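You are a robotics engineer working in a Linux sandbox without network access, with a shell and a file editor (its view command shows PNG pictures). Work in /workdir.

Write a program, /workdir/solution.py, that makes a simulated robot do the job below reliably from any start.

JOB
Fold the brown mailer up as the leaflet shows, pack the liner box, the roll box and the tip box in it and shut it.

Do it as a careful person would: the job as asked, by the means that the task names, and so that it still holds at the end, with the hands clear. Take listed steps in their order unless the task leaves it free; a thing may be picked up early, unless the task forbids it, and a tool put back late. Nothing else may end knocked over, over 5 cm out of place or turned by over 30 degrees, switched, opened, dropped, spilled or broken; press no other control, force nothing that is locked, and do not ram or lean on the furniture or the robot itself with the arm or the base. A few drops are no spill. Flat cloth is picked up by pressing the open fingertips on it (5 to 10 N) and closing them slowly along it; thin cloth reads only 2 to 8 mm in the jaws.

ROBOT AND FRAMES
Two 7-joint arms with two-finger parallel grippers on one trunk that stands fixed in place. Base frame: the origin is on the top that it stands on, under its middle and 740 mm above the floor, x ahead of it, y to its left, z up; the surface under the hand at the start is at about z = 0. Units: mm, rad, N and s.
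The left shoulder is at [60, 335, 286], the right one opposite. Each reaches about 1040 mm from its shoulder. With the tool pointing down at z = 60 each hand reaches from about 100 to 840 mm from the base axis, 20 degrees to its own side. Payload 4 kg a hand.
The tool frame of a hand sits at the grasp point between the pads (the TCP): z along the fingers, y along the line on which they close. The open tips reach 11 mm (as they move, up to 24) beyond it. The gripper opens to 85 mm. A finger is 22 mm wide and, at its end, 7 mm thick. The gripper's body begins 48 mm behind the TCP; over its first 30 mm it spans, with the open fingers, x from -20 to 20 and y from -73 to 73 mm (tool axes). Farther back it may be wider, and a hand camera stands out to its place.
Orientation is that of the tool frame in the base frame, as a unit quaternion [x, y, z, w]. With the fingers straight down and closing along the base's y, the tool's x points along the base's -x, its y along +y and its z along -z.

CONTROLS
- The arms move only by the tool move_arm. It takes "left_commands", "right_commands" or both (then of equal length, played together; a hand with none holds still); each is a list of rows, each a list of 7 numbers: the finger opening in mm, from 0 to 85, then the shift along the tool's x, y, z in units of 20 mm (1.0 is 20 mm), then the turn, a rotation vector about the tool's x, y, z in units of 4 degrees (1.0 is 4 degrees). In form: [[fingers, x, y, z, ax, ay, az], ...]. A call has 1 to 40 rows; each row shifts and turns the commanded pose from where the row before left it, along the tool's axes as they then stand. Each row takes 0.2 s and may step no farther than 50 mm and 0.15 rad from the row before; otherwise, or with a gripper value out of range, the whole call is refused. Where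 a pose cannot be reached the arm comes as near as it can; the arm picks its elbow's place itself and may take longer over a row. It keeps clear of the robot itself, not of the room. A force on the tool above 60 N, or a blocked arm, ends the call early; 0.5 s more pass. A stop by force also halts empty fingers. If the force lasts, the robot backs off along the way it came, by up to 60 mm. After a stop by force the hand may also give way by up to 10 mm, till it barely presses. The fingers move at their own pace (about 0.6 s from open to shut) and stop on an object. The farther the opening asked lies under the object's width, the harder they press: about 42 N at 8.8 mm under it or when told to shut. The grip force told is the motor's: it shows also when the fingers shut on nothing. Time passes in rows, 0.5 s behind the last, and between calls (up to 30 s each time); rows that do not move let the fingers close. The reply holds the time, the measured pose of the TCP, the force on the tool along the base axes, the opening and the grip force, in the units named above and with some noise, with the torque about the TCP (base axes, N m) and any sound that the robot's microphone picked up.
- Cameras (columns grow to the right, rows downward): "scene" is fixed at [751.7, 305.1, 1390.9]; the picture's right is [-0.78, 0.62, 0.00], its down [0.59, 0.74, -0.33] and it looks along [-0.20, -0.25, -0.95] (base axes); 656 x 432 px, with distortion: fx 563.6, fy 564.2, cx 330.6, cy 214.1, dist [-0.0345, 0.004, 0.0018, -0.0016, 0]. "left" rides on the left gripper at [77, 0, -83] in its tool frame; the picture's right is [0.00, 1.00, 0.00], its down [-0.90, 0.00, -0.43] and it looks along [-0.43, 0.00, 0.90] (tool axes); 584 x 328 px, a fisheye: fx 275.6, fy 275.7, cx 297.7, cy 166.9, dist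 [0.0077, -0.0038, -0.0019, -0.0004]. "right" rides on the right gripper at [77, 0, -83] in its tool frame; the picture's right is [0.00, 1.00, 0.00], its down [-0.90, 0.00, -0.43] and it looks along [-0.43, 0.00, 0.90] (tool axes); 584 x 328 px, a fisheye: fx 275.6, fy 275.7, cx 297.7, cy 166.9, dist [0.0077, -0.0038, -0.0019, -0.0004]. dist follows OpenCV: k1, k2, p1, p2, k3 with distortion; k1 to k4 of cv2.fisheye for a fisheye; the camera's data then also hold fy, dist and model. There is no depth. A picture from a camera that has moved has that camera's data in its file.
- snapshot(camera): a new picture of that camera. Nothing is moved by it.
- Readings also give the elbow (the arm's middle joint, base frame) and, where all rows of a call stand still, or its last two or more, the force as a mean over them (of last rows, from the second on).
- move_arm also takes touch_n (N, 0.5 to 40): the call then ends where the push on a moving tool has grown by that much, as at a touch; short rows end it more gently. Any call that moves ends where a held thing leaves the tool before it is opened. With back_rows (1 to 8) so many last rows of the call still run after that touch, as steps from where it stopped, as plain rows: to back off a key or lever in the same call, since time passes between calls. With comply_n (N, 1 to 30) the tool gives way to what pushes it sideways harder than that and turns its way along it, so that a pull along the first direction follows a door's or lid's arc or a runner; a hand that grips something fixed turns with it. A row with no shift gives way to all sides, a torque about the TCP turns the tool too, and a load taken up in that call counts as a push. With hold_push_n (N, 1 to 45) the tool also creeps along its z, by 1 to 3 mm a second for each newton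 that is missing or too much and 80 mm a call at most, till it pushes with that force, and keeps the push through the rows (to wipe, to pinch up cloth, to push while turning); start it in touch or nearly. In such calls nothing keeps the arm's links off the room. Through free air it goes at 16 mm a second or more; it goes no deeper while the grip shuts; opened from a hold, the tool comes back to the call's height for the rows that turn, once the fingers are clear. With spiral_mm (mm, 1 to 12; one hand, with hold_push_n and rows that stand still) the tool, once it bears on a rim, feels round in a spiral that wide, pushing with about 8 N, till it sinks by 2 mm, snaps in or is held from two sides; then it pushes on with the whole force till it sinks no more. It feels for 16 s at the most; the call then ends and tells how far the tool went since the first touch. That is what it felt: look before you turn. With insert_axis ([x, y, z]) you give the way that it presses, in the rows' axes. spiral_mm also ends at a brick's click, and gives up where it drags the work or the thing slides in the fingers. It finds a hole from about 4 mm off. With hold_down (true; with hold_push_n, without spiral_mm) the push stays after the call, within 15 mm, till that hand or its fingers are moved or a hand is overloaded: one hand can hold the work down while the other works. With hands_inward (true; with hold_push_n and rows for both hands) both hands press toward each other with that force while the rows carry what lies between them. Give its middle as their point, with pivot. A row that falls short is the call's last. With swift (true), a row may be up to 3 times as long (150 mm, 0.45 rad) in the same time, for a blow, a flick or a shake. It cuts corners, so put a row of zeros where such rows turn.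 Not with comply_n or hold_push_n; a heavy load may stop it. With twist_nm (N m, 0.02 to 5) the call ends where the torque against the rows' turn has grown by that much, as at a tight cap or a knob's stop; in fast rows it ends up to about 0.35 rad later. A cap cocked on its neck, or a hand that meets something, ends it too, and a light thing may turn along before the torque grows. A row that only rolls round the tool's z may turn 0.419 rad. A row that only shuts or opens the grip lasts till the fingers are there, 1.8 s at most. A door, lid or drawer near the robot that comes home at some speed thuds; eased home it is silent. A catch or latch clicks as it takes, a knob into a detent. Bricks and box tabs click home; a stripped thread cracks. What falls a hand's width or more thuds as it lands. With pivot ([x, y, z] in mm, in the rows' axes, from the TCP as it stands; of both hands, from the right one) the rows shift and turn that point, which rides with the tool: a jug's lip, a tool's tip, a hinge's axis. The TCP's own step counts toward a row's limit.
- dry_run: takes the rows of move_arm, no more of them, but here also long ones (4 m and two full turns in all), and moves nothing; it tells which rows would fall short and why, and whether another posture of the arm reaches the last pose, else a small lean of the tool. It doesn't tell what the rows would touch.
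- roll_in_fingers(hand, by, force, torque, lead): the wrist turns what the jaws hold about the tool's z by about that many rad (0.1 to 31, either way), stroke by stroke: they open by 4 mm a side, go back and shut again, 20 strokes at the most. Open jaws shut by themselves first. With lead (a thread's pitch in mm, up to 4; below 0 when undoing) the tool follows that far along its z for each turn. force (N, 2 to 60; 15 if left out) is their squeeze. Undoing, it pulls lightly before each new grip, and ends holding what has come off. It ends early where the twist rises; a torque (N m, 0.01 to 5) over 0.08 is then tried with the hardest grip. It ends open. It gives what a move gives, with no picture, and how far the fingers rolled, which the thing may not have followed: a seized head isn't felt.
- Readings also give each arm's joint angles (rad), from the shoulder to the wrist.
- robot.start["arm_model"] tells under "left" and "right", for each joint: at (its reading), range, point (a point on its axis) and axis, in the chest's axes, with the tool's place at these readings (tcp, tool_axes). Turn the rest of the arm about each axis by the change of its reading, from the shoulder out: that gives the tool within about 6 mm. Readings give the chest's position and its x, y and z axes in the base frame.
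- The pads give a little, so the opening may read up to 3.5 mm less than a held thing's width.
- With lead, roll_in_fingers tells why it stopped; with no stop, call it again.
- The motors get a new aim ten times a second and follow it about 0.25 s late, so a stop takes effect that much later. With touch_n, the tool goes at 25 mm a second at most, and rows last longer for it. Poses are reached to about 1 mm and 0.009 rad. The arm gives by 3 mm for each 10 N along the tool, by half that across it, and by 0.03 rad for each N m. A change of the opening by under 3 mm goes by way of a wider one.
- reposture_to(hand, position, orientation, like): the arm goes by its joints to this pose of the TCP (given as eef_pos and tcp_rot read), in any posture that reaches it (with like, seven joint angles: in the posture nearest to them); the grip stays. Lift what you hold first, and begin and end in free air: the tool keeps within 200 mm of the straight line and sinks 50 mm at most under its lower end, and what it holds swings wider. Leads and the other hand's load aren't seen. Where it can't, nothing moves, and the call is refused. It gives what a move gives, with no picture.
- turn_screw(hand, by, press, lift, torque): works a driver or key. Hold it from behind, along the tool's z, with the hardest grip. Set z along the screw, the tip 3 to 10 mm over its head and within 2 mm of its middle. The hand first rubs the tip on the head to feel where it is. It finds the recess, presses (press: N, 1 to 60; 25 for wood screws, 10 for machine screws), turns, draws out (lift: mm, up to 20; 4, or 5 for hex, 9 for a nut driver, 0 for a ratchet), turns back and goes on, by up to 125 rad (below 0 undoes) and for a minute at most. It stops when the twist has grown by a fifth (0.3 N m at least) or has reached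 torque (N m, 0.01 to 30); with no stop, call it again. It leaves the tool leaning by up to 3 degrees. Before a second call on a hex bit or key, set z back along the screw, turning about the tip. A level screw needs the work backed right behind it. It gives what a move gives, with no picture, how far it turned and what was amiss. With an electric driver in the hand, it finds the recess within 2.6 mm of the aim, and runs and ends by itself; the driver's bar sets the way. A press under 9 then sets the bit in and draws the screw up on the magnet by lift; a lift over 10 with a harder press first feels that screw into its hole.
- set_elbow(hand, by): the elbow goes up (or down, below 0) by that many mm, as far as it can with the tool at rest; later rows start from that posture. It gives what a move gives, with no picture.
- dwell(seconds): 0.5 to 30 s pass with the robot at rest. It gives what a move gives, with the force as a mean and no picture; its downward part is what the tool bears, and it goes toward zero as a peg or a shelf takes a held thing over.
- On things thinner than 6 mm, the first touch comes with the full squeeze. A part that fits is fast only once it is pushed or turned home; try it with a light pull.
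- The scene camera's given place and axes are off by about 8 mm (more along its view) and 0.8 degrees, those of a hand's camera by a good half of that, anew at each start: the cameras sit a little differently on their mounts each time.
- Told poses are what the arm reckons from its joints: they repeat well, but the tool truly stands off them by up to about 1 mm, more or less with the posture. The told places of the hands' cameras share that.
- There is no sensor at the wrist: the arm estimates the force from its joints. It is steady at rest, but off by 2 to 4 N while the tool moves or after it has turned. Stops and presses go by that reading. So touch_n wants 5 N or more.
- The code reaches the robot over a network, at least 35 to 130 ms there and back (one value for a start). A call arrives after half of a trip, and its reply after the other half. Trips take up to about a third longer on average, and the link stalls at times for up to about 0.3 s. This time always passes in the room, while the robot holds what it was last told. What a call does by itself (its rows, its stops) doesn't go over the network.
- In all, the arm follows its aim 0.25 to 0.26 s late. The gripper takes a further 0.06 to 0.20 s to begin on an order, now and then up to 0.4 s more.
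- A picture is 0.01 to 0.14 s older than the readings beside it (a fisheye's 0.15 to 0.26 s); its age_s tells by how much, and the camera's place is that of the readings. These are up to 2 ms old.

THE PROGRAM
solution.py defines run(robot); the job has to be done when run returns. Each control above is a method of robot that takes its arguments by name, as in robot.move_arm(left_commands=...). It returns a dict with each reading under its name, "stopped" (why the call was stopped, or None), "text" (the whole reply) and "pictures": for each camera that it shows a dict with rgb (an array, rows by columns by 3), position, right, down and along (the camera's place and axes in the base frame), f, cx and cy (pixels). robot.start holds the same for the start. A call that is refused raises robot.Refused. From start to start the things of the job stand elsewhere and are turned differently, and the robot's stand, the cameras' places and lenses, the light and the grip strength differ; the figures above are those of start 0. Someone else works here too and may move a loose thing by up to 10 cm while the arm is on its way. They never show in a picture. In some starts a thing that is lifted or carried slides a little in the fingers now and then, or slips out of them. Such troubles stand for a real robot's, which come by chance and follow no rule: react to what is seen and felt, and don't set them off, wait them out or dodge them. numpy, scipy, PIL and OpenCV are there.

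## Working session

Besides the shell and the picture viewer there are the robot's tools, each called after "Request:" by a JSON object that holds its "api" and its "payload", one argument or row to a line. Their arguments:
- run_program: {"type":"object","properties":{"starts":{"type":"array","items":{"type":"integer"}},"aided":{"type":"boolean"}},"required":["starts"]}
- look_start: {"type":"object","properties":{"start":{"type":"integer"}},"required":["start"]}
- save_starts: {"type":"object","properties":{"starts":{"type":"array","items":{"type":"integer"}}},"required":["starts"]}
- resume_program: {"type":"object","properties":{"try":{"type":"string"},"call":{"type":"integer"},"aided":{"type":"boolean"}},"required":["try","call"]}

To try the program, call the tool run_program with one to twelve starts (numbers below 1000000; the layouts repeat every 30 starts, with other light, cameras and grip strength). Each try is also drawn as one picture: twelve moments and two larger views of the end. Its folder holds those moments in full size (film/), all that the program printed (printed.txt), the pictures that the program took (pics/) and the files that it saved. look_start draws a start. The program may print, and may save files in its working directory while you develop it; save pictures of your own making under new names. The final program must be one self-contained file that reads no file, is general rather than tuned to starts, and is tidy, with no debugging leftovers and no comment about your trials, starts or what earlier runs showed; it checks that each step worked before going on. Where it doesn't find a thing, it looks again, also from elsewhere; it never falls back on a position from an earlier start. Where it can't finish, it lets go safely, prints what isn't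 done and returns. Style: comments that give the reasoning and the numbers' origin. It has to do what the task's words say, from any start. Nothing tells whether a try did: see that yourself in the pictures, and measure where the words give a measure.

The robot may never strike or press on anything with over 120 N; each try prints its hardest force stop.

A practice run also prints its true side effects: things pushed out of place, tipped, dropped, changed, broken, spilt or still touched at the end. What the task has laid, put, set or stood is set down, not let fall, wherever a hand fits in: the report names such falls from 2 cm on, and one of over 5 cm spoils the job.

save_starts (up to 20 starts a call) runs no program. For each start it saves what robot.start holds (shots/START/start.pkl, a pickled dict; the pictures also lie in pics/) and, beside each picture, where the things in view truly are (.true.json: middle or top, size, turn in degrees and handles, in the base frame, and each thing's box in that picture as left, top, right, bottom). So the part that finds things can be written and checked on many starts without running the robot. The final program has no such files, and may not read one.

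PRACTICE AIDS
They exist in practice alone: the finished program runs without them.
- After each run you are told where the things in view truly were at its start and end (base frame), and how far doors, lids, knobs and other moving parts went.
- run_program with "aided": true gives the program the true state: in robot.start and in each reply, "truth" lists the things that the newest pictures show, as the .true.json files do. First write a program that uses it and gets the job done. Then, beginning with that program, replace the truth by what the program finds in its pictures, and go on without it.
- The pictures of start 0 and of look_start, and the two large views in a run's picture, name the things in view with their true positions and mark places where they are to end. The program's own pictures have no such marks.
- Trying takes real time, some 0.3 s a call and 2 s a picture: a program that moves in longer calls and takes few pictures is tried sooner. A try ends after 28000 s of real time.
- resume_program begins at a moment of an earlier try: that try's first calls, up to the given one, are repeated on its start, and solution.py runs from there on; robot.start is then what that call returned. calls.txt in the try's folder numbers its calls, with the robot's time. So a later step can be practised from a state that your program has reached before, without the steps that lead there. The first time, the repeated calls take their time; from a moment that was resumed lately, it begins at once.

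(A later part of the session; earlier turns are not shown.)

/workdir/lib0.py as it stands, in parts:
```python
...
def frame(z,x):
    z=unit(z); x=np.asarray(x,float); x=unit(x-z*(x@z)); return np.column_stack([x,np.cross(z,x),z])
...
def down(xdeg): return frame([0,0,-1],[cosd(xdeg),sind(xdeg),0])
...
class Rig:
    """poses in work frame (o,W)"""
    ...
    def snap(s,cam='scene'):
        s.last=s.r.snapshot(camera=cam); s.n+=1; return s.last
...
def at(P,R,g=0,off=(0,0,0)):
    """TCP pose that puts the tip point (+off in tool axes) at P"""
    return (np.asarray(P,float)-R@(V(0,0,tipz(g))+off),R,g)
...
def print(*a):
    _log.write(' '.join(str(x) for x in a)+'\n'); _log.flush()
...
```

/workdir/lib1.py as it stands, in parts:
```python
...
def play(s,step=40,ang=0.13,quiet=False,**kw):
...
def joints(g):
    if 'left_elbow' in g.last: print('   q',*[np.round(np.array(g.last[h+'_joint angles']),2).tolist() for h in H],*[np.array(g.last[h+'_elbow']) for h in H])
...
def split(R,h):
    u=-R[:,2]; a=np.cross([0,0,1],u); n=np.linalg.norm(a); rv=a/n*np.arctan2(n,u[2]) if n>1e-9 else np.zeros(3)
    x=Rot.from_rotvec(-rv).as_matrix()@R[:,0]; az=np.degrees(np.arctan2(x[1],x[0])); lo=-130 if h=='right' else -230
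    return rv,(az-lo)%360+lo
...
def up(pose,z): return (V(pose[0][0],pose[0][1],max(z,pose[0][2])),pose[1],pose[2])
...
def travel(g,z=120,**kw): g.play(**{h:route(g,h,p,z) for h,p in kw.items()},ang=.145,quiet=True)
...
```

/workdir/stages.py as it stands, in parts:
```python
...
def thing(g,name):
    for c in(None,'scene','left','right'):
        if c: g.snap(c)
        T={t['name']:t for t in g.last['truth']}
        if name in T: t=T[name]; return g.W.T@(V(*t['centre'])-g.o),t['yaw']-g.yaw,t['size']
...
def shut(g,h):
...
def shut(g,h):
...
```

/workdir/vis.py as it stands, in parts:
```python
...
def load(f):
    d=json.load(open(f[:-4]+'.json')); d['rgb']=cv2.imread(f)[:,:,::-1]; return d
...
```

```bash
cd /workdir; cat vis.py geo.py mont.py lg solution.py lay.py; ls runs; cat shots/0/pics/000_scene.true.json | head -c 2500
```

```text
import numpy as np, cv2, json, glob
def load(f):
    d=json.load(open(f[:-4]+'.json')); d['rgb']=cv2.imread(f)[:,:,::-1]; return d
def project(c,P):
    P=np.asarray(P,float); A=np.array([c['right'],c['down'],c['along']]); q=(P-np.array(c['position']))@A.T
    k=c['dist']
    if c['model']=='fisheye':
        r=np.hypot(q[...,0],q[...,1])+1e-9; t=np.arctan2(r,q[...,2]); t2=t*t
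        s=t*(1+t2*(k[0]+t2*(k[1]+t2*(k[2]+t2*k[3]))))/r
        x,y=q[...,0]*s,q[...,1]*s
    else:
        a,b=q[...,0]/q[...,2],q[...,1]/q[...,2]; r2=a*a+b*b; s=1+r2*(k[0]+r2*(k[1]+r2*k[4]))
        x=a*s+2*k[2]*a*b+k[3]*(r2+2*a*a); y=b*s+k[2]*(r2+2*b*b)+2*k[3]*a*b
    return np.stack([c['cx']+c['f']*x,c['cy']+c['fy']*y],-1)
def ortho(c,o,X,Y,xr,yr,res):
    xs=np.arange(xr[0],xr[1],res); ys=np.arange(yr[1],yr[0],-res)
    P=o+xs[None,:,None]*X+ys[:,None,None]*Y
    uv=project(c,P).astype(np.float32)
    return cv2.remap(np.ascontiguousarray(c['rgb']),uv[...,0],uv[...,1],cv2.INTER_CUBIC)
def grid(im,xr,yr,res,st=10):
    im=im.copy(); ov=im.copy()
    for x in range(int(np.ceil(xr[0]/st)*st),xr[1],st):
        u=int(round((x-xr[0])/res)); cv2.line(ov,(u,0),(u,im.shape[0]),(0,255,255) if x%50==0 else (255,255,255),1)
    for y in range(int(np.ceil(yr[0]/st)*st),yr[1],st):
        v=int(round((yr[1]-y)/res)); cv2.line(ov,(0,v),(im.shape[1],v),(0,255,255) if y%50==0 else (255,255,255),1)
    im=cv2.addWeighted(im,.8,ov,.2,0)
    for x in range(int(np.ceil(xr[0]/50)*50),xr[1],50): cv2.putText(im,str(x),(int((x-xr[0])/res),12),0,.45,(255,255,0),1)
    for y in range(int(np.ceil(yr[0]/50)*50),yr[1],50): cv2.putText(im,str(y),(0,int((yr[1]-y)/res)),0,.45,(255,255,0),1)
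    return im
import numpy as np, cv2
src=open('/workdir/lib0.py').read().split('class Rig')[0]; exec(src)
def at(P,R,g=0,off=(0,0,0)): return (np.asarray(P,float)-R@(V(0,0,tipz(g))+off),R,g)
def hand_boxes(g):
    t=tipz(g); B=[]   # name,x0,x1,y0,y1,z0,z1 tool frame
    for s in(1,-1):
        def add(n,x,y0,y1,z0,z1): B.append((n,-x,x,*sorted((s*y0,s*y1)),z0,z1))
        add('pad',11,g/2,g/2+7,t-37,t); add('back',11,g/2+7,g/2+12,t-44,t-5)
        w0=g/2+30; w1=np.interp(g,[0,40,85],[62,67,73])
        for k in range(6):
            z1=t-46+(-68-t+46)*k/6; z0=t-46+(-68-t+46)*(k+1)/6; w=w0+(w1-w0)*(k+1)/6
            add('link',14,g/2*(1-k/6),w,z0,z1); add('link',19.5,g/2*(1-k/6),w-14,z0,z1)
        add('link',14,0,w1,-85,-68)
    B+=[('palm',-20,20,-40,40,-80,-48),('cam',0,98,-22,22,-115,-80),('block',-53,0,-25,25,-122,-80),('vis',0,90,-45,45,-181,-136)]
    return B
def hand_sdf(pose,P):
    p,R,g=pose; q=(P-p)@R; D={}
    for n,x0,x1,y0,y1,z0,z1 in hand_boxes(g):
        d=np.maximum(V(x0,y0,z0)-q,q-V(x1,y1,z1)); d=np.linalg.norm(np.maximum(d,0),axis=1)+np.minimum(d.max(1),0); D[n]=min(D.get(n,1e9),d.min())
    for n,r,z0,z1 in(('body',38,-136,-80),('wrist',46,-350,-136)):
        d=np.stack([np.hypot(q[:,0],q[:,1])-r,np.maximum(z0-q[:,2],q[:,2]-z1)],1); D[n]=(np.linalg.norm(np.maximum(d,0),axis=1)+np.minimum(d.max(1),0)).min()
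    return D
def hand_pts(pose):
    p,R,g=pose; P=[]
    for n,x0,x1,y0,y1,z0,z1 in hand_boxes(g):
        P.append(np.stack(np.meshgrid(*[np.linspace(a,b,2+int((b-a)/12)) for a,b in((x0,x1),(y0,y1),(z0,z1))]),-1).reshape(-1,3))
    t=np.linspace(0,6.28,24)
    for z in np.arange(-80,-351,-10): r=38 if z>-136 else 46; P.append(np.stack([r*np.cos(t),r*np.sin(t),z+0*t],1))
    return np.vstack(P)@R.T+p
def fill(poly,st=4):
    poly=np.array(poly,float); lo,hi=poly.min(0),poly.max(0)
    G=np.stack(np.meshgrid(np.arange(lo[0],hi[0],st),np.arange(lo[1],hi[1],st)),-1).reshape(-1,2)
    G=[q for q in G if cv2.pointPolygonTest(poly.astype(np.float32),tuple(map(float,q)),False)>=0]
    for a,b in zip(poly,np.roll(poly,-1,0)): G+=list(np.linspace(a,b,2+int(np.linalg.norm(b-a)/2)))
    G=np.array(G); return np.column_stack([G,np.full(len(G),1.5)])
def rect(x0,x1,y0,y1): return[(x0,y0),(x1,y0),(x1,y1),(x0,y1)]
PAN={'B':(None,None,None,rect(-98,98,-59,59)),'FW':('B',(0,-59),(-1,0),rect(-96.5,96.5,-130,-59)),'BW':('B',(0,59),(1,0),rect(-96.5,96.5,59,130)),
 'lid':('BW',(0,130.1),(1,0),rect(-87,87,130,244.6)),'TF':('lid',(0,244.6),(1,0),[(-83,244.6),(83,244.6),(83,295),(70,309),(-70,309),(-83,295)])}
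for s,n in((1,'R'),(-1,'L')):
    m=lambda P,t=1:[(s*x,t*y) for x,y in P]; ear=[(95,62),(150,62),(150,112),(125,126),(95,129)]
    PAN[n+'FE']=('FW',(95*s,0),(0,-s),m(ear,-1)); PAN[n+'BE']=('BW',(95*s,0),(0,-s),m(ear))
    PAN[n+'LW']=('lid',(87*s,0),(0,-s),m([(87,133),(100,135),(125,150),(150,182),(150,217),(87,238)]))
    PAN[n+'OW']=('B',(98.3*s,0),(0,-s),m(rect(98.3,169.3,-60,60))); PAN[n+'WT']=(n+'OW',(169.3*s,0),(0,-s),m(rect(169.3,176,-57,57)))
    PAN[n+'IW']=(n+'WT',(176*s,0),(0,-s),m([(176,-57),(246.5,-53),(246.5,53),(176,57)]))
PTS={k:fill(v[3]) for k,v in PAN.items()}
def move(k,P,A):
    while PAN[k][0]:
        par,o,ax,_=PAN[k]; o=V(*o,1.5); P=(P-o)@rot([*ax,0],A.get(k,A.get(k[1:],0))).T+o; k=par
    return P
def clear(pose,A,lim=8,skip=()):
    o=[]
    for k in PAN:
        if k in skip or k=='B': continue
        D=hand_sdf(pose,move(k,PTS[k],A))
        o+=[f'{k}:{n} {d-1.5:.0f}' for n,d in D.items() if d-1.5<lim and(n!='back' or d<D['pad']-1)]
    P=hand_pts(pose); s=-(P-pose[0])@pose[1][:,2]; z=P[s>20,2].min()
    if z<lim+3:o.append(f'table {z:.0f}')
    return ', '.join(o)
def hh(a,b):
    D=hand_sdf(a,hand_pts(b)); n=min(D,key=D.get); return f'HH {n} {D[n]:.0f}'
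def lean(ax,ay,az):
    """hand whose body leans ax deg toward +X and ay toward +Y, camera azimuth az"""
    u=unit([np.tan(np.radians(ax)),np.tan(np.radians(ay)),1]); a=np.cross([0,0,1],u)
    return (rot(a,np.degrees(np.arccos(u[2]))) if np.linalg.norm(a)>1e-9 else np.eye(3))@down(az)
def wrist(pose,h,c=(335,0)):
    p,R,g=pose; w=p-309.5*R[:,2]; b=V(c[0]+w[1],c[1]-w[0],w[2]); return f'W{np.round(b).astype(int)} d{np.linalg.norm(b-V(60,335 if h=="left" else -335,286)):.0f}'
import sys,glob,cv2,numpy as np
# mont.py run cam [first last] [crop x0 y0 x1 y1] 
run=sorted(glob.glob('runs/*'))[-1] if sys.argv[1]=='-' else glob.glob('runs/'+sys.argv[1]+'*')[0]
f=sorted(glob.glob(f'{run}/pics/*{sys.argv[2]}.png')); a=[int(x) for x in sys.argv[3:]]
f=f[a[0]:(a[1] or None)] if a else f
o=[]
for x in f:
    im=cv2.imread(x)
    if len(a)>2: im=im[a[3]:a[5],a[2]:a[4]]
    w=440 if len(f)>4 else 640
    im=cv2.resize(im,(w,int(w*im.shape[0]/im.shape[1])),interpolation=cv2.INTER_CUBIC)
    im=cv2.resize(im,(w,o[0].shape[0])) if o else im
    im=np.clip(im*1.3,0,255).astype(np.uint8)
    cv2.putText(im,x.split('/')[-1][:-4],(2,14),0,.5,(0,255,255),1); o.append(im)
k=3 if len(f)>4 else min(2,len(f))
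while len(o)%k: o.append(o[0]*0)
cv2.imwrite('v/a.png',np.vstack([np.hstack(o[i:i+k]) for i in range(0,len(o),k)]))
#!/bin/bash
cat $(ls -d /workdir/runs/* | tail -1)/log.txt | sed -E 's/ +/ /g; s/\[ /[/g; s/ \]/]/g; s/\([lr] F[^)]*\)//; s/ t0 / /' | grep -v '^| *$'
exec(open('/workdir/stages.py').read())
def run(robot):
    g=Rig(robot); restore(g,'034',177); g.sync('left'); g.sync('right')
    travel(g,160,right=(V(220,-20,160),down(-90),0),left=(V(-230,-20,160),down(-90),0)); refit(g)
    lidhold(g,-1); wing(g,1); lidfree(g,-1); refit(g)
    lidhold(g,1); wing(g,-1); refit(g); pinchhold(g,-1); tuck(g,'right'); joints(g); unpinch(g,-1); refit(g); rimhold(g,-1); joints(g); shut(g,'right'); release(g,'left'); look(g)
import sys,json,numpy as np,cv2
from vis import *
half=[(0,-130),(96,-130),(125,-126),(150,-112),(150,-60),(246,-55),(246,55),(150,60),(150,112),(125,126),(96,130),(100,135),(125,150),(150,182),(150,217),(87,238),(83,300),(70,309)]
OUT=np.array(half+[(-x,y) for x,y in half[::-1]],float)
def tr(c,yaw,P):
    a=np.radians(yaw); return np.array(c)+P@np.array([[np.cos(a),np.sin(a)],[-np.sin(a),np.cos(a)]])
o=[];res=3.6
xr=(-750,500);yr=(-100,900)
for n in map(int,sys.argv[1:]):
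    c=load(f'shots/{n}/pics/000_scene.png')
    im=ortho(c,np.zeros(3),np.array([0,-1,0.]),np.array([1.,0,0]),(-500,750),yr,res).copy()
    im=np.clip(im*(150/np.percentile(im,80)),0,255).astype(np.uint8)
    px=lambda P:np.stack([(-P[:,1]+500)/res,(900-P[:,0])/res],1).astype(np.int32)
    cv2.polylines(im,[px(tr((335,0),-90,OUT))],True,(0,255,0),1)
    t=np.linspace(0,6.3,60); cv2.polylines(im,[px(np.stack([387+268*np.cos(t),268*np.sin(t)],1))],True,(255,0,0),1)
    cv2.putText(im,str(n),(3,14),0,.5,(255,255,0),1); o.append(im[:,:,::-1])
while len(o)%4:o.append(o[0]*0)
cv2.imwrite('v/a.png',np.vstack([np.hstack(o[i:i+4]) for i in range(0,len(o),4)]))
003_start0
004_start0
005_start0
006_start0
007_start0
008_start16
009_start16
010_start16
011_start16
012_start16
013_start4
014_start16
015_start11
016_start11
017_start27
018_start27
019_start27
020_start27
021_start27
022_start27
023_start27
024_start27
025_start27
026_start27
027_start27
028_start27
029_start27
030_start27
031_start27
032_start27
033_start27
034_start27
035_start27
036_start27
037_start27
038_start27
039_start27
{"time_s": 0.0, "things": [{"name": "brown mailer", "centre": [446.0, -82.0, 2.0], "size": [196.0, 118.0, 3.0], "yaw": 127.0, "tilt": 0, "foot_top_z": [0.0, 3.0], "box": [297, 177, 381, 237]}, {"name": "liner box", "centre": [195.0, 149.0, 8.0], "size": [110.0, 40.0, 16.0], "yaw": 158.0, "tilt": 0, "foot_top_z": [0.0, 16.0], "box": [448, 201, 495, 228]}, {"name": "brown mailer inside", "top": [443.0, -85.0, 3.0], "size": [152.0, 91.0], "yaw": 127.0}, {"name": "roll box", "centre": [295.0, 279.0, 8.0], "size": [85.0, 44.0, 16.0], "yaw": 147.0, "tilt": 0, "foot_top_z": [0.0, 16.0], "box": [458, 267, 496, 289]}, {"name": "tip box", "centre": [786.0, -224.0, 8.0], "size": [75.0, 46.0, 16.0], "yaw":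 -128.0, "tilt": 0, "foot_top_z": [0.0, 16.0], "box": [189, 227, 210, 256]}, {"name": "brown mailer left back ear", "centre": [445.0, -235.0, 2.0], "handles": [[461.0, -249.0, 2.0]], "moves": "turns", "axis": [-0.8, -0.61, 0.0], "pivot": [428.0, -216.0, 2.0], "now": 0.0, "shut_open": [90.0, 0.0], "box": [291, 152, 316, 176]}, {"name": "brown mailer left wall top", "centre": [551.0, -220.0, 2.0], "moves": "turns", "axis": [-0.8, -0.61, 0.0], "pivot": [548.0, -217.0, 2.0], "now": 0.0, "shut_open": [90.0, 0.0], "box": [268, 171, 282, 210]}, {"name": "brown mailer left outer wall", "centre": [527.0, -189.0, 2.0], "moves": "turns", "axis": [-0.8, -0.61, 0.0], "pivot": [505.0, -161.0, 2.0], "now": -0.0, "shut_open": [90.0, 0.0], "box": [270, 170, 309, 218]}, {"name": "brown mailer left inner wall", "centre": [574.0, -250.0, 2.0], "handles": [[590.0, -272.0, 2.0]], "moves": "turns", "axis": [-0.8, -0.61, 0.0], "pivot": [553.0, -222.0, 2.0], "now": 0.0, "shut_open": [90.0, 0.0], "box": [244, 166, 280, 210]}, {"name": "brown mailer right front ear", "centre": [446.0, 71.0, 2.0], "handles": [[431.0, 85.0, 2.0]], "moves": "turns", "axis": [0.8, 0.61, 0.0], "pivot": [464.0, 51.0, 2.0], "now": -0.0, "shut_open": [90.0, 0.0], "box": [363, 237, 389, 263]}, {"name": "brown mailer left lid wing", "centre": [366.0, -286.0, 2.0], "handles": [[373.0, -315.0, 2.0]], "moves": "turns", "axis": [-0.8, -0.61, 0.0], "pivot": [351.0, -264.0, 2.0], "now": 0.0, "shut_open": [90.0, 0.0], "box": [303, 119, 330, 153]}, {"name": "brown mailer right wall top", "centre": [341.0, 55.0, 2.0], "moves": "turns", "axis": [0.8, 0.61, 0.0], "pivot": [343.0, 52.0, 2.0], "now": 0.0, "shut_open": [90.0, 0.0]}, {"name": "brown mailer right inner wall", "centre": [318.0, 85.0, 2.0], "handles": [[301.0, 107.0, 2.0
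```

```bash
cd /workdir; python lay.py 0 1 2 3 4 5 6 7 8 9 10 11 12 13 14 15; cp v/a.png v/lay1.png; python lay.py 16 17 18 19 20 21 22 23 24 25 26 27 28 29; cp v/a.png v/lay2.png; python - <<'E'
import json,glob,pickle,numpy as np
for n in range(30):
    T={}
    for c in('scene','left','right'):
        for t in json.load(open(f'shots/{n}/pics/000_{c}.true.json'))['things']: T[t['name']]=t
    s=pickle.load(open(f'shots/{n}/start.pkl','rb'))
    f=lambda k:(f"({T[k]['centre'][0]:.0f},{T[k]['centre'][1]:.0f},{T[k].get('yaw',0):.0f})" if k in T else '?')
    print(n,'M',f('brown mailer'),'L',f('liner box'),'R',f('roll box'),'T',f('tip box'),'lf',f('leaflet'),[k for k in T if not k.startswith('brown') and k not in('liner box','roll box','tip box','leaflet')], 'cam',np.round(s['pictures']['scene']['position']).astype(int), 'hands',np.round(s['left_eef_pos']).astype(int),np.round(s['right_eef_pos']).astype(int))
print(T['leaflet'])
E
```

```text
0 M (446,-82,127) L (195,149,158) R (295,279,147) T (786,-224,-128) lf (616,-482,163) [] cam [ 752  305 1391] hands [438 140 298] [ 477 -261  288]
1 M (485,-69,108) L (282,117,-31) R (190,224,-11) T (753,-335,-122) lf ? [] cam [ 563  367 1368] hands [439 135 297] [ 427 -171  278]
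2 M (339,5,137) L (281,309,-13) R (44,179,-31) T (692,-251,47) lf ? [] cam [ 738  260 1120] hands [499 337 307] [ 433 -154  263]
3 M (354,-222,89) L (233,77,-12) R (379,158,-86) T (261,-588,21) lf ? [] cam [ 623 -485 1420] hands [375 -34 340] [ 390 -491  340]
4 M (393,-9,168) L (49,141,178) R (219,239,96) T (663,-253,125) lf ? [] cam [ 667  115 1106] hands [393 238 309] [ 424 -178  331]
5 M (404,22,121) L (126,104,-166) R (217,256,-87) T (710,-156,-100) lf ? [] cam [ 657   34 1111] hands [404 218 282] [ 432 -155  256]
6 M (414,-127,145) L (183,171,65) R (110,-41,-137) T (682,-257,100) lf ? [] cam [ 503   39 1144] hands [541  52 302] [ 356 -291  341]
7 M (474,-1,139) L (236,302,-36) R (157,83,-26) T (754,-184,104) lf ? [] cam [ 648  142 1181] hands [461 288 275] [ 431 -158  325]
8 M (395,87,150) L (179,329,44) R (108,94,88) T (659,-103,-139) lf ? [] cam [ 694   88 1131] hands [507 371 287] [ 449 -101  298]
9 M (493,-22,90) L (203,329,93) R (274,229,-147) T (685,-145,-156) lf ? [] cam [ 694  159 1136] hands [513 322 239] [ 448 -103  272]
10 M (465,-42,44) L (71,118,22) R (192,316,73) T (633,-209,-43) lf (484,-512,143) [] cam [ 833 -119 1078] hands [484 247 278] [ 490 -235  278]
11 M (369,-13,115) L (121,201,-179) R (225,287,-65) T (806,-302,-6) lf ? [] cam [ 738  157 1097] hands [463 285 303] [ 429 -166  305]
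12 M (434,-169,143) L (317,144,165) R (133,-33,31) T (551,-423,-148) lf ? [] cam [ 661  -92 1178] hands [459  23 249] [ 413 -430  279]
13 M (418,-52,170) L (114,187,36) R (336,153,-147) T (729,-257,43) lf ? [] cam [ 828 -117 1137] hands [419 191 326] [ 478 -259  290]
14 M (413,-12,152) L (74,179,-87) R (249,207,-47) T (786,-144,-60) lf ? [] cam [ 641  149 1150] hands [496 223 282] [367 -85 342]
15 M (461,-206,59) L (460,267,-120) R (371,94,-50) T (504,-520,-146) lf ? [] cam [ 699 -125 1186] hands [458  45 232] [ 436 -390  341]
16 M (433,-4,167) L (147,247,6) R (136,10,-66) T (685,-275,-131) lf ? [] cam [ 706  189 1135] hands [499 216 250] [ 422 -182  269]
17 M (430,-117,34) L (163,234,147) R (91,179,135) T (788,-206,-67) lf ? [] cam [ 810  147 1467] hands [428 168 249] [ 422 -184  260]
18 M (418,-176,104) L (163,22,106) R (221,116,-77) T (723,-428,-26) lf (498,-649,148) [] cam [ 795 -226 1044] hands [543 -16 290] [ 438 -381  279]
19 M (257,-190,72) L (440,20,-120) R (372,153,-29) T (280,-626,-42) lf ? [] cam [ 1549 -1612  1521] hands [376  -7 242] [ 496 -565  260]
20 M (318,-115,-114) L (179,309,-124) R (246,234,46) T (611,-369,38) lf ? [] cam [ 620  264 1520] hands [445 118 305] [ 499 -216  301]
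21 M (416,159,130) L (39,121,95) R (192,385,0) T (668,-297,50) lf ? [] cam [ 577  206 1166] hands [559 467 232] [376  -1 234]
22 M (480,46,172) L (245,307,-42) R (72,147,101) T (721,-230,168) lf ? [] cam [ 677   20 1187] hands [407 213 339] [ 449 -101  279]
23 M (509,-80,120) L (172,30,78) R (95,165,154) T (754,-200,-105) lf ? [] cam [ 906   46 1113] hands [519 161 235] [ 480 -256  251]
24 M (451,-105,116) L (201,265,-122) R (357,197,-59) T (715,-273,-97) lf ? [] cam [ 607  246 1141] hands [439 136 326] [ 416 -198  271]
25 M (437,-50,103) L (135,132,178) R (188,348,-142) T (738,-267,-22) lf ? [] cam [ 744  139 1462] hands [420 187 321] [ 425 -177  273]
26 M (481,-153,111) L (304,103,-91) R (516,52,-158) T (442,-582,-135) lf ? [] cam [ 602  -93 1091] hands [542  21 319] [ 496 -491  305]
27 M (315,-7,-126) L (215,253,-14) R (52,146,5) T (642,-301,150) lf ? [] cam [1138 -153  879] hands [430 162 275] [ 494 -226  241]
28 M (496,-21,144) L (200,25,67) R (187,276,-15) T (758,-259,-159) lf ? [] cam [ 738  115 1109] hands [435 149 315] [ 435 -148  315]
29 M (391,-6,170) L (178,243,-19) R (373,245,-6) T (710,-311,-115) lf ? [] cam [1010   74 1396] hands [557 346 258] [ 444 -118  300]Traceback (most recent call last):
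  File "<stdin>", line 9, in <module>
KeyError: 'leaflet'
```

View /workdir/v/lay1.png

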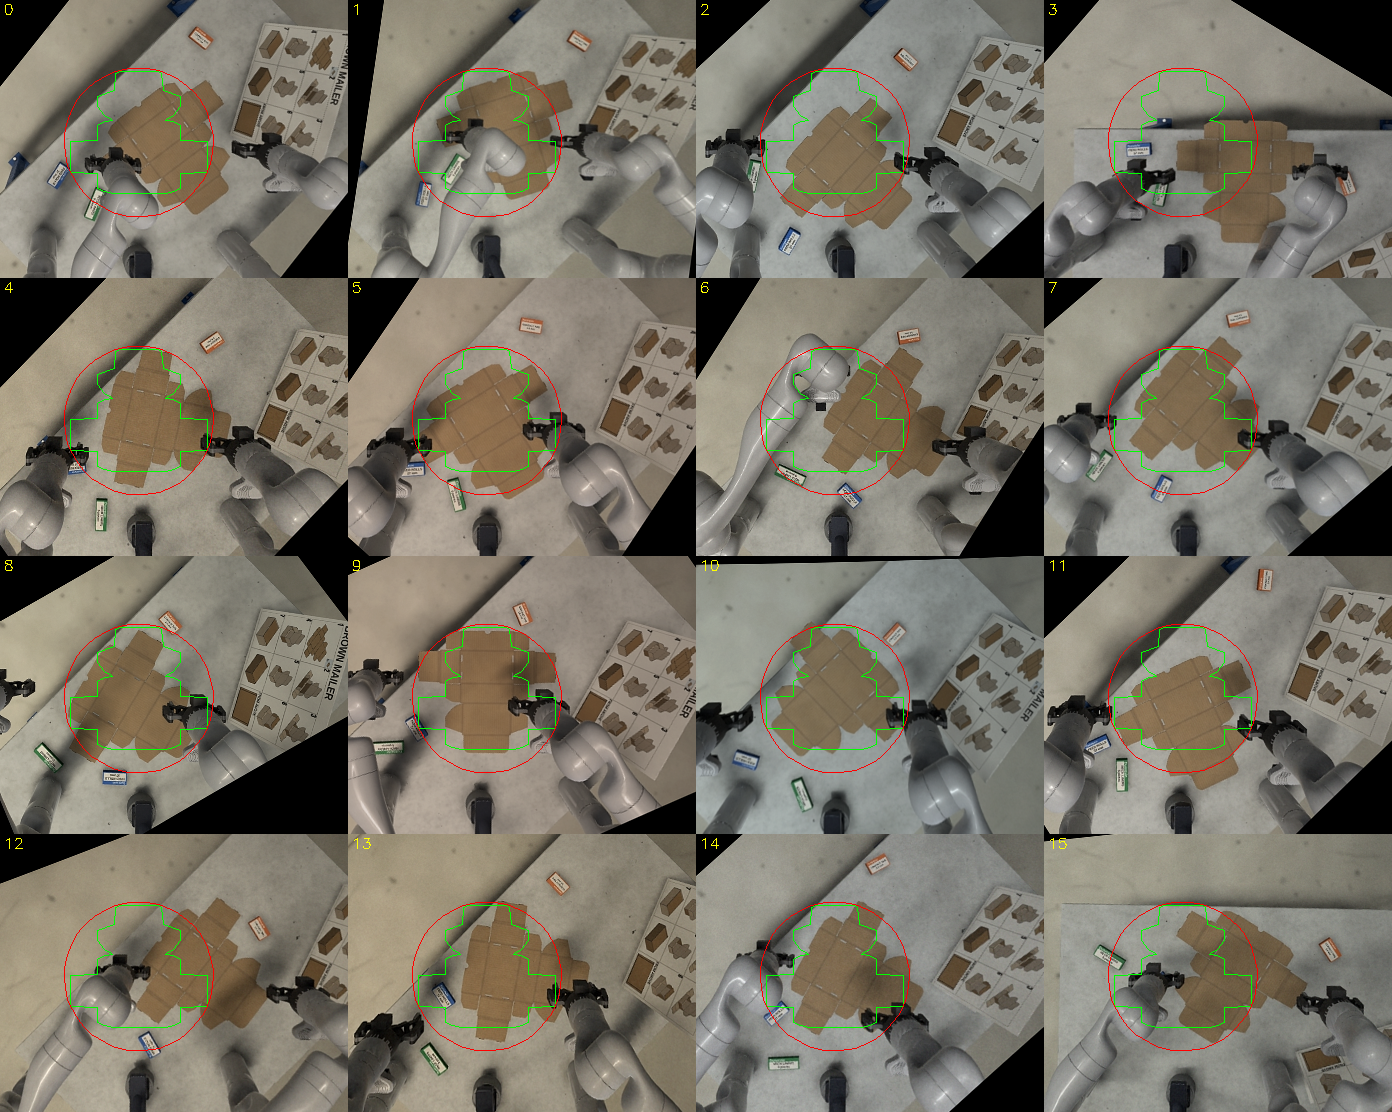

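View /workdir/v/lay2.png

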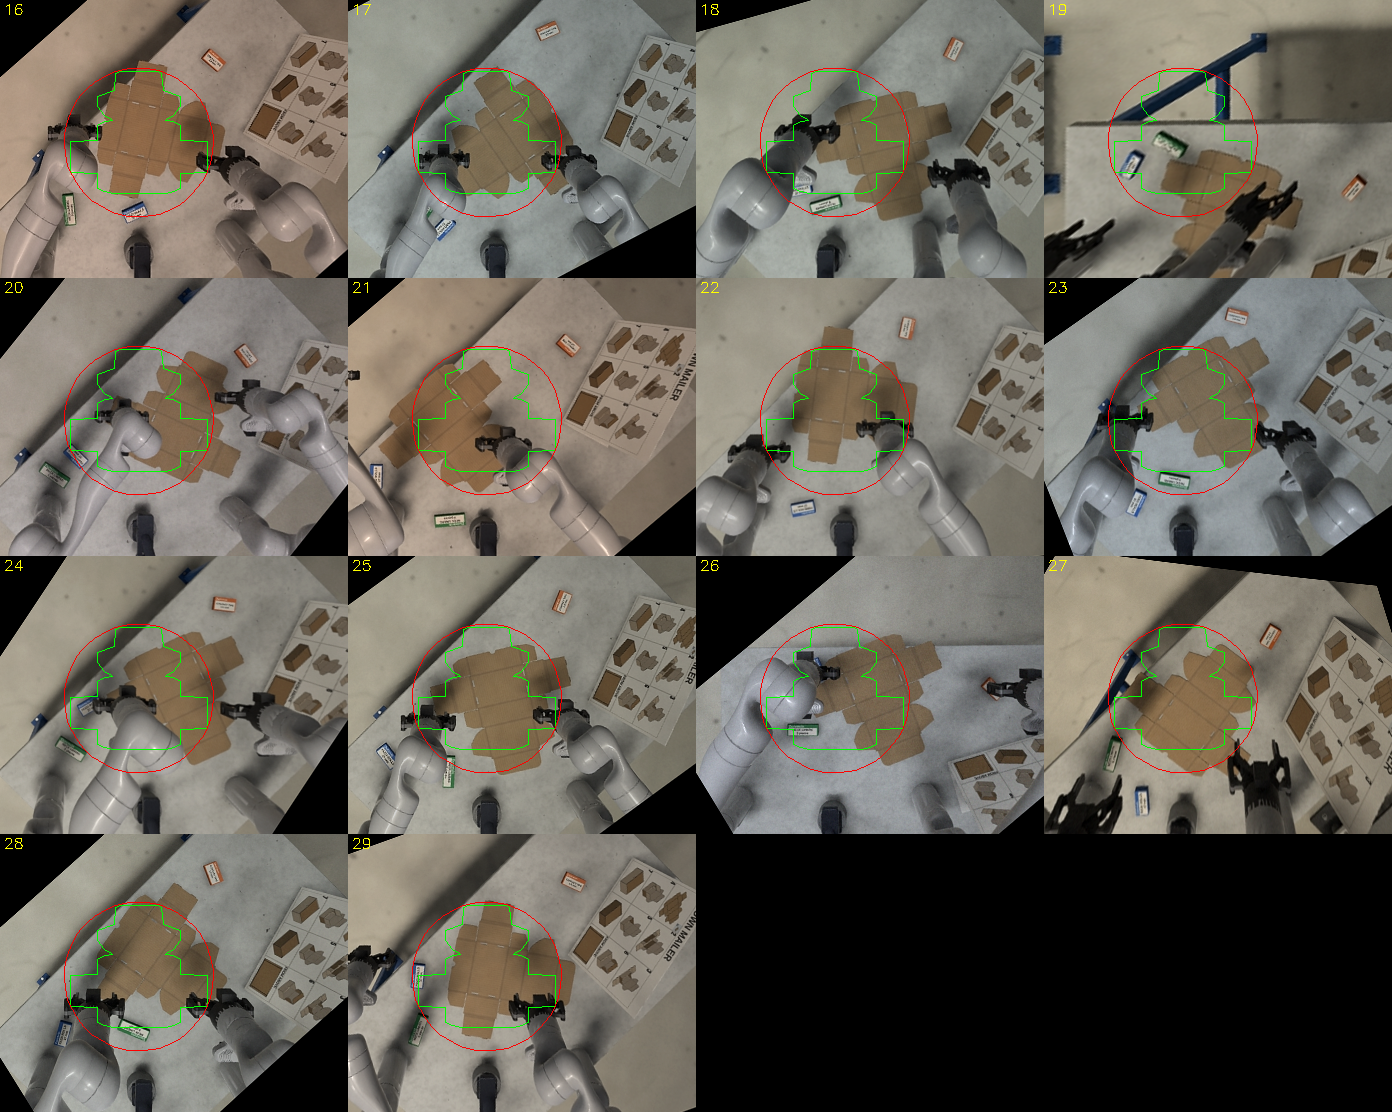

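```bash
cd /workdir; ls runs/034*/pics | head -20; python - <<'E'
import json,cv2,numpy as np
o=[]
for name in('liner box','roll box','tip box'):
    c=[]
    for n in range(30):
        for cam in('left','right'):
            for t in json.load(open(f'shots/{n}/pics/000_{cam}.true.json'))['things']:
                if t['name']==name and 'box' in t:
                    b=t['box']; c.append(((b[2]-b[0])*(b[3]-b[1]),n,cam,b))
    c.sort(reverse=True); row=[]
    for a,n,cam,b in [c[i] for i in np.linspace(0,len(c)-1,7).astype(int)]:
        im=cv2.imread(f'shots/{n}/pics/000_{cam}.png'); im=cv2.copyMakeBorder(im,60,60,60,60,0)
        x,y=(b[0]+b[2])//2+60,(b[1]+b[3])//2+60
        r=cv2.resize(im[y-48:y+48,x-48:x+48],(192,192),interpolation=cv2.INTER_NEAREST); cv2.putText(r,f'{n}{cam[0]}',(2,12),0,.5,(0,255,255)); row.append(r)
    o.append(np.hstack(row))
cv2.imwrite('v/a.png',np.vstack(o))
E
```

```text
185_scene.json
185_scene.png
219_scene.json
219_scene.png
226_scene.json
226_scene.png
229_scene.json
229_scene.png
238_scene.json
238_scene.png
241_scene.json
241_scene.png
245_scene.json
245_scene.png
248_scene.json
248_scene.png
252_scene.json
252_scene.png
256_scene.json
256_scene.pngTraceback (most recent call last):
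  File "<stdin>", line 14, in <module>
cv2.error: OpenCV(4.12.0) /io/opencv/modules/imgproc/src/resize.cpp:4208: error: (-215:Assertion failed) !ssize.empty() in function 'resize'
```

View /workdir/v/a.png

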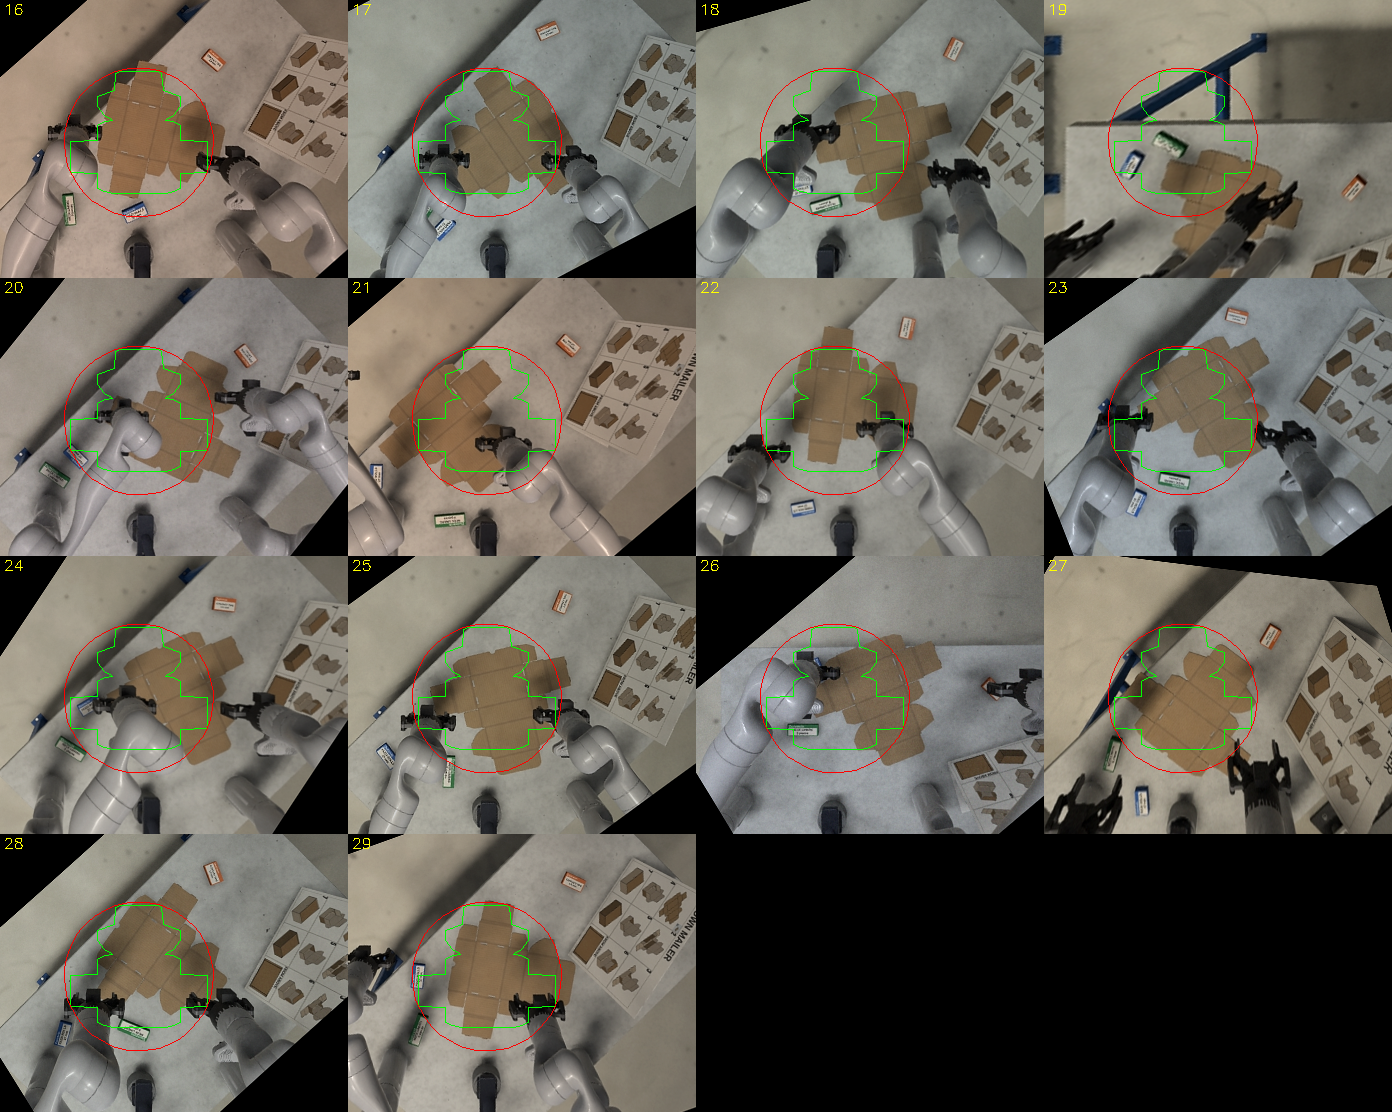

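```bash
mkdir -p /workdir/src; cd /workdir
cat > src/1_geometry.py <<'E'
"""Fold the brown mailer, pack the three small boxes in it and shut it.

The blank is first slid round until its lid points away from the robot, so
that each hand has one side of it to itself.  The folds then follow the
leaflet: front and back wall, ears, side walls, (packing,) wings and tuck
flap, lid.  The hand cameras locate the mailer and check it after every step.

Lengths are mm and angles degrees.  The mailer's frame has its origin on the
table under the middle of the base panel, X along the base's length and Y
toward the lid.  `side` is +1 for the +X side, which the right hand serves,
and -1 for the other.
"""
from typing import NamedTuple

import cv2
import numpy as np
from scipy.spatial.transform import Rotation

HANDS = ('left', 'right')
HAND = {1: 'right', -1: 'left'}
OTHER = {'left': 'right', 'right': 'left'}
SHOULDER = {'left': np.array([60., 335., 286.]), 'right': np.array([60., -335., 286.])}


class Trouble(Exception):
    """A step went wrong in a way that looking again and repeating it may mend."""


class GiveUp(Exception):
    """The job cannot be finished."""


# ------------------------------------------------------------------ geometry

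def vec(*numbers):
    return np.array(numbers, float)


def sind(angle):
    return np.sin(np.radians(angle))


def cosd(angle):
    return np.cos(np.radians(angle))


def heading(v):
    return np.degrees(np.arctan2(v[1], v[0]))


def wrap(angle, period=360):
    return (angle + period / 2) % period - period / 2


def norm(v):
    return np.linalg.norm(v, axis=-1)


def turn(axis, angle):
    """Rotation matrix about a unit axis."""
    return Rotation.from_rotvec(vec(*axis) * np.radians(angle)).as_matrix()


class Pose(NamedTuple):
    """The TCP's place, the tool's axes (as columns) and the finger opening."""
    p: np.ndarray
    R: np.ndarray
    gap: float

    def shifted(self, *by):
        return Pose(self.p + vec(*by), self.R, self.gap)

    def raised(self, z):
        return self.shifted(0, 0, max(0, z - self.p[2]))

    def opened(self, gap):
        return Pose(self.p, self.R, gap)

    @property
    def tip(self):
        return self.p + self.R[:, 2] * tip_length(self.gap)


class Frame:
    """A place on the table with a heading."""

    def __init__(self, x=0., y=0., yaw=0.):
        self.origin, self.yaw, self.R = vec(x, y, 0), yaw, turn((0, 0, 1), yaw)

    def out(self, thing):
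        """Points or a pose, from this frame into the base frame."""
        if isinstance(thing, Pose):
            return Pose(self.out(thing.p), self.R @ thing.R, thing.gap)
        return np.asarray(thing) @ self.R.T + self.origin

    def into(self, thing):
        """Points or a pose, from the base frame into this one."""
        if isinstance(thing, Pose):
            return Pose(self.into(thing.p), self.R.T @ thing.R, thing.gap)
        return (np.asarray(thing) - self.origin) @ self.R

    def moved(self, dx, dy, dyaw=0.):
        return Frame(self.origin[0] + dx, self.origin[1] + dy, self.yaw + dyaw)


BASE = Frame()


def tip_length(gap):
    """How far the fingertips reach beyond the TCP: they swing forward as they shut."""
    return float(np.interp(gap, (0, 10, 20, 30, 40, 50, 60, 70, 80, 85),
                           (24.2, 24.1, 23.6, 22.8, 21.7, 20.1, 18.1, 15.6, 12.5, 10.8)))


def tilted(rotvec, azimuth):
    """Tool axes: fingers down, camera toward `azimuth`, then tipped by `rotvec`."""
    c, s = cosd(azimuth), sind(azimuth)
    return Rotation.from_rotvec(rotvec).as_matrix() @ np.array([[c, s, 0], [s, -c, 0], [0, 0, -1]])


def tipping(up):
    """The rotation vector that takes the vertical into the direction `up`."""
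    axis = np.cross((0, 0, 1), up)
    return axis / max(norm(axis), 1e-9) * np.arctan2(norm(axis), up[2])


def lean(to_x, to_y, azimuth):
    """Tool axes of a hand whose body leans by these angles toward +x and +y."""
    return tilted(tipping(vec(np.tan(np.radians(to_x)), np.tan(np.radians(to_y)), 1)), azimuth)


def upright(azimuth):
    return lean(0, 0, azimuth)


def tip_at(point, R, gap=0, offset=(0, 0, 0)):
    """The pose that puts the fingertips' middle, plus `offset` in tool axes, at `point`."""
    return Pose(vec(*point) - R @ (vec(0, 0, tip_length(gap)) + offset), R, gap)


# The shut fingers end in a block of 22 x 14 that widens to 24 within 5 mm.
TIP_CORNERS = np.array([(x, y, z) for x in (-11, 11) for y, z in ((7, 0), (-7, 0), (12, -5), (-12, -5))], float)


def tip_against(point, normal, R):
    """The pose in which the shut fingertips just touch the plane through `point`, on its `normal` side."""
    return tip_at(point - normal * (TIP_CORNERS @ R.T @ normal).min(), R)


def tip_over(x, y, z, R):
    """The pose with the shut fingertips over (x, y) and their lowest corner at height z."""
    return tip_against(vec(x, y, z), vec(0, 0, 1), R)

E
cat > src/4_arms.py <<'E'

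# -------------------------------------------------------------------- moving

# The last joint stops where the camera points at the arm's own elbow, so each
# hand has to turn within the full circle that begins at this azimuth.
AZIMUTH_FROM = {'right': -130, 'left': -230}


def attitude(R, hand):
    """Base-frame tool axes as (tipping, azimuth), the azimuth within that wrist's own circle."""
    tip = tipping(-R[:, 2])
    azimuth = heading(Rotation.from_rotvec(-tip).apply(R[:, 0]))
    return tip, (azimuth - AZIMUTH_FROM[hand]) % 360 + AZIMUTH_FROM[hand]


def rows_between(a, b, count):
    """`count` equal move_arm rows that lead from one pose to the other."""
    rotvec = Rotation.from_matrix(a.R.T @ b.R).as_rotvec() / count
    rows, R = [], a.R
    for i in range(1, count + 1):
        gap = np.clip(a.gap + (b.gap - a.gap) * i / count, 0, 85)
        rows.append([float(n) for n in (gap, *(R.T @ (b.p - a.p) / count / 20), *(np.degrees(rotvec) / 4))])
        R = R @ Rotation.from_rotvec(rotvec).as_matrix()
    return rows


class Arms:
    """Moves the hands through poses given in the working frame `self.frame`."""

    def __init__(self, robot):
        self.robot, self.reply, self.frame = robot, robot.start, BASE
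        self.heard = ''
        self.aim = {hand: self.measured(hand, min(85, self.gap(hand))) for hand in HANDS}

    def gap(self, hand):
        return self.reply[hand + '_finger_gap']

    def force(self, hand):
        return vec(*self.reply[hand + '_contact_force']) @ self.frame.R

    def measured(self, hand, gap):
        R = Rotation.from_quat(self.reply[hand + '_tcp_rot']).as_matrix()
        return Pose(vec(*self.reply[hand + '_eef_pos']), R, gap)

    def rebase(self, hand):
        """Rows are relative: take up the measured pose wherever the robot has changed its own aim."""
        self.aim[hand] = self.measured(hand, self.aim[hand].gap)

    def pose(self, hand):
        return self.frame.into(self.aim[hand])

    def tip(self, hand):
        return self.frame.into(self.measured(hand, self.gap(hand))).tip

    def take(self, reply):
        self.reply = reply
        self.heard += ''.join(line for line in reply['text'].split('\n') if 'heard' in line)
        return reply

    def move(self, paths, step=40, **options):
        """Play {hand: poses} together, at most `step` mm a row.  Tells whether a touch ended it."""
        aim = {hand: self.aim[hand] for hand in paths}
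        rows, ends = {hand: [] for hand in paths}, []
        for i in range(max(map(len, paths.values()))):
            goal = {hand: self.frame.out(path[min(i, len(path) - 1)]) for hand, path in paths.items()}
            count = 1
            for hand in paths:
                angle = Rotation.from_matrix(aim[hand].R.T @ goal[hand].R).magnitude()
                count = max(count, int(np.ceil(max(norm(goal[hand].p - aim[hand].p) / step, angle / .14))))
            for hand in paths:
                rows[hand] += rows_between(aim[hand], goal[hand], count)
            aim = goal
        self.aim.update(aim)
        for i in range(0, len(rows[hand]), 40):
            reply = self.take(self.robot.move_arm(
                **{hand + '_commands': rows[hand][i:i + 40] for hand in paths}, **options))
            if reply['stopped']:
                break
        return reply
E
cat > dev.py <<'E'

# ================= dev tail
import time as _t, pickle as _pk, glob as _gl
np.set_printoptions(precision=1,suppress=True,linewidth=200)
_log=open('log.txt','w')
def log(*a):
    _log.write(' '.join(str(x) for x in a)+'\n'); _log.flush()
E
cat > mk <<'E'
#!/bin/bash
cd /workdir
if [ -n "$1" ]; then cat src/*.py dev.py $1 > solution.py; else cat src/*.py > solution.py; fi
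python -c "import ast;ast.parse(open('/workdir/solution.py').read())"
E
chmod +x mk
cat > solution.py <<'E'
exec(open('/workdir/lib1.py').read())
import time
def run(robot):
    g=Rig(robot); t0=time.time(); print('wall',t0)
    T={t['name']:t for t in robot.start['truth']}
    def pair(x,az,z=300):
        travel(g,z+24,left=at((x,150,z),down(az)),right=at((x,-150,z),down(az)))
        for h in H:
            g.snap(h); T.update({t['name']:t for t in g.last['truth']})
        print('pair',x,az,g.last['t'],time.time()-t0); joints(g)
    pair(330,180); pair(480,0); pair(240,0)
    g.play(left=[at((454,430,280),down(0))])
    for n in('liner box','roll box','tip box'):
        if n not in T: print('missing',n); continue
        c=T[n]['centre']; az=90+(T[n]['yaw']-90+90)%180-90
        if np.hypot(c[0]-60,c[1]+335)<255: continue
        travel(g,200,right=at((300,-100,180),down(90),70))
        travel(g,170,right=at((c[0],c[1],120),down(az),70)); g.snap('right'); print(n,c,g.last['t'],g.last['text'][-200:] if 'reach' in g.last['text'] else ''); joints(g)
    print('end',g.last['t'],time.time()-t0)
E
```

```text
(no output)
```

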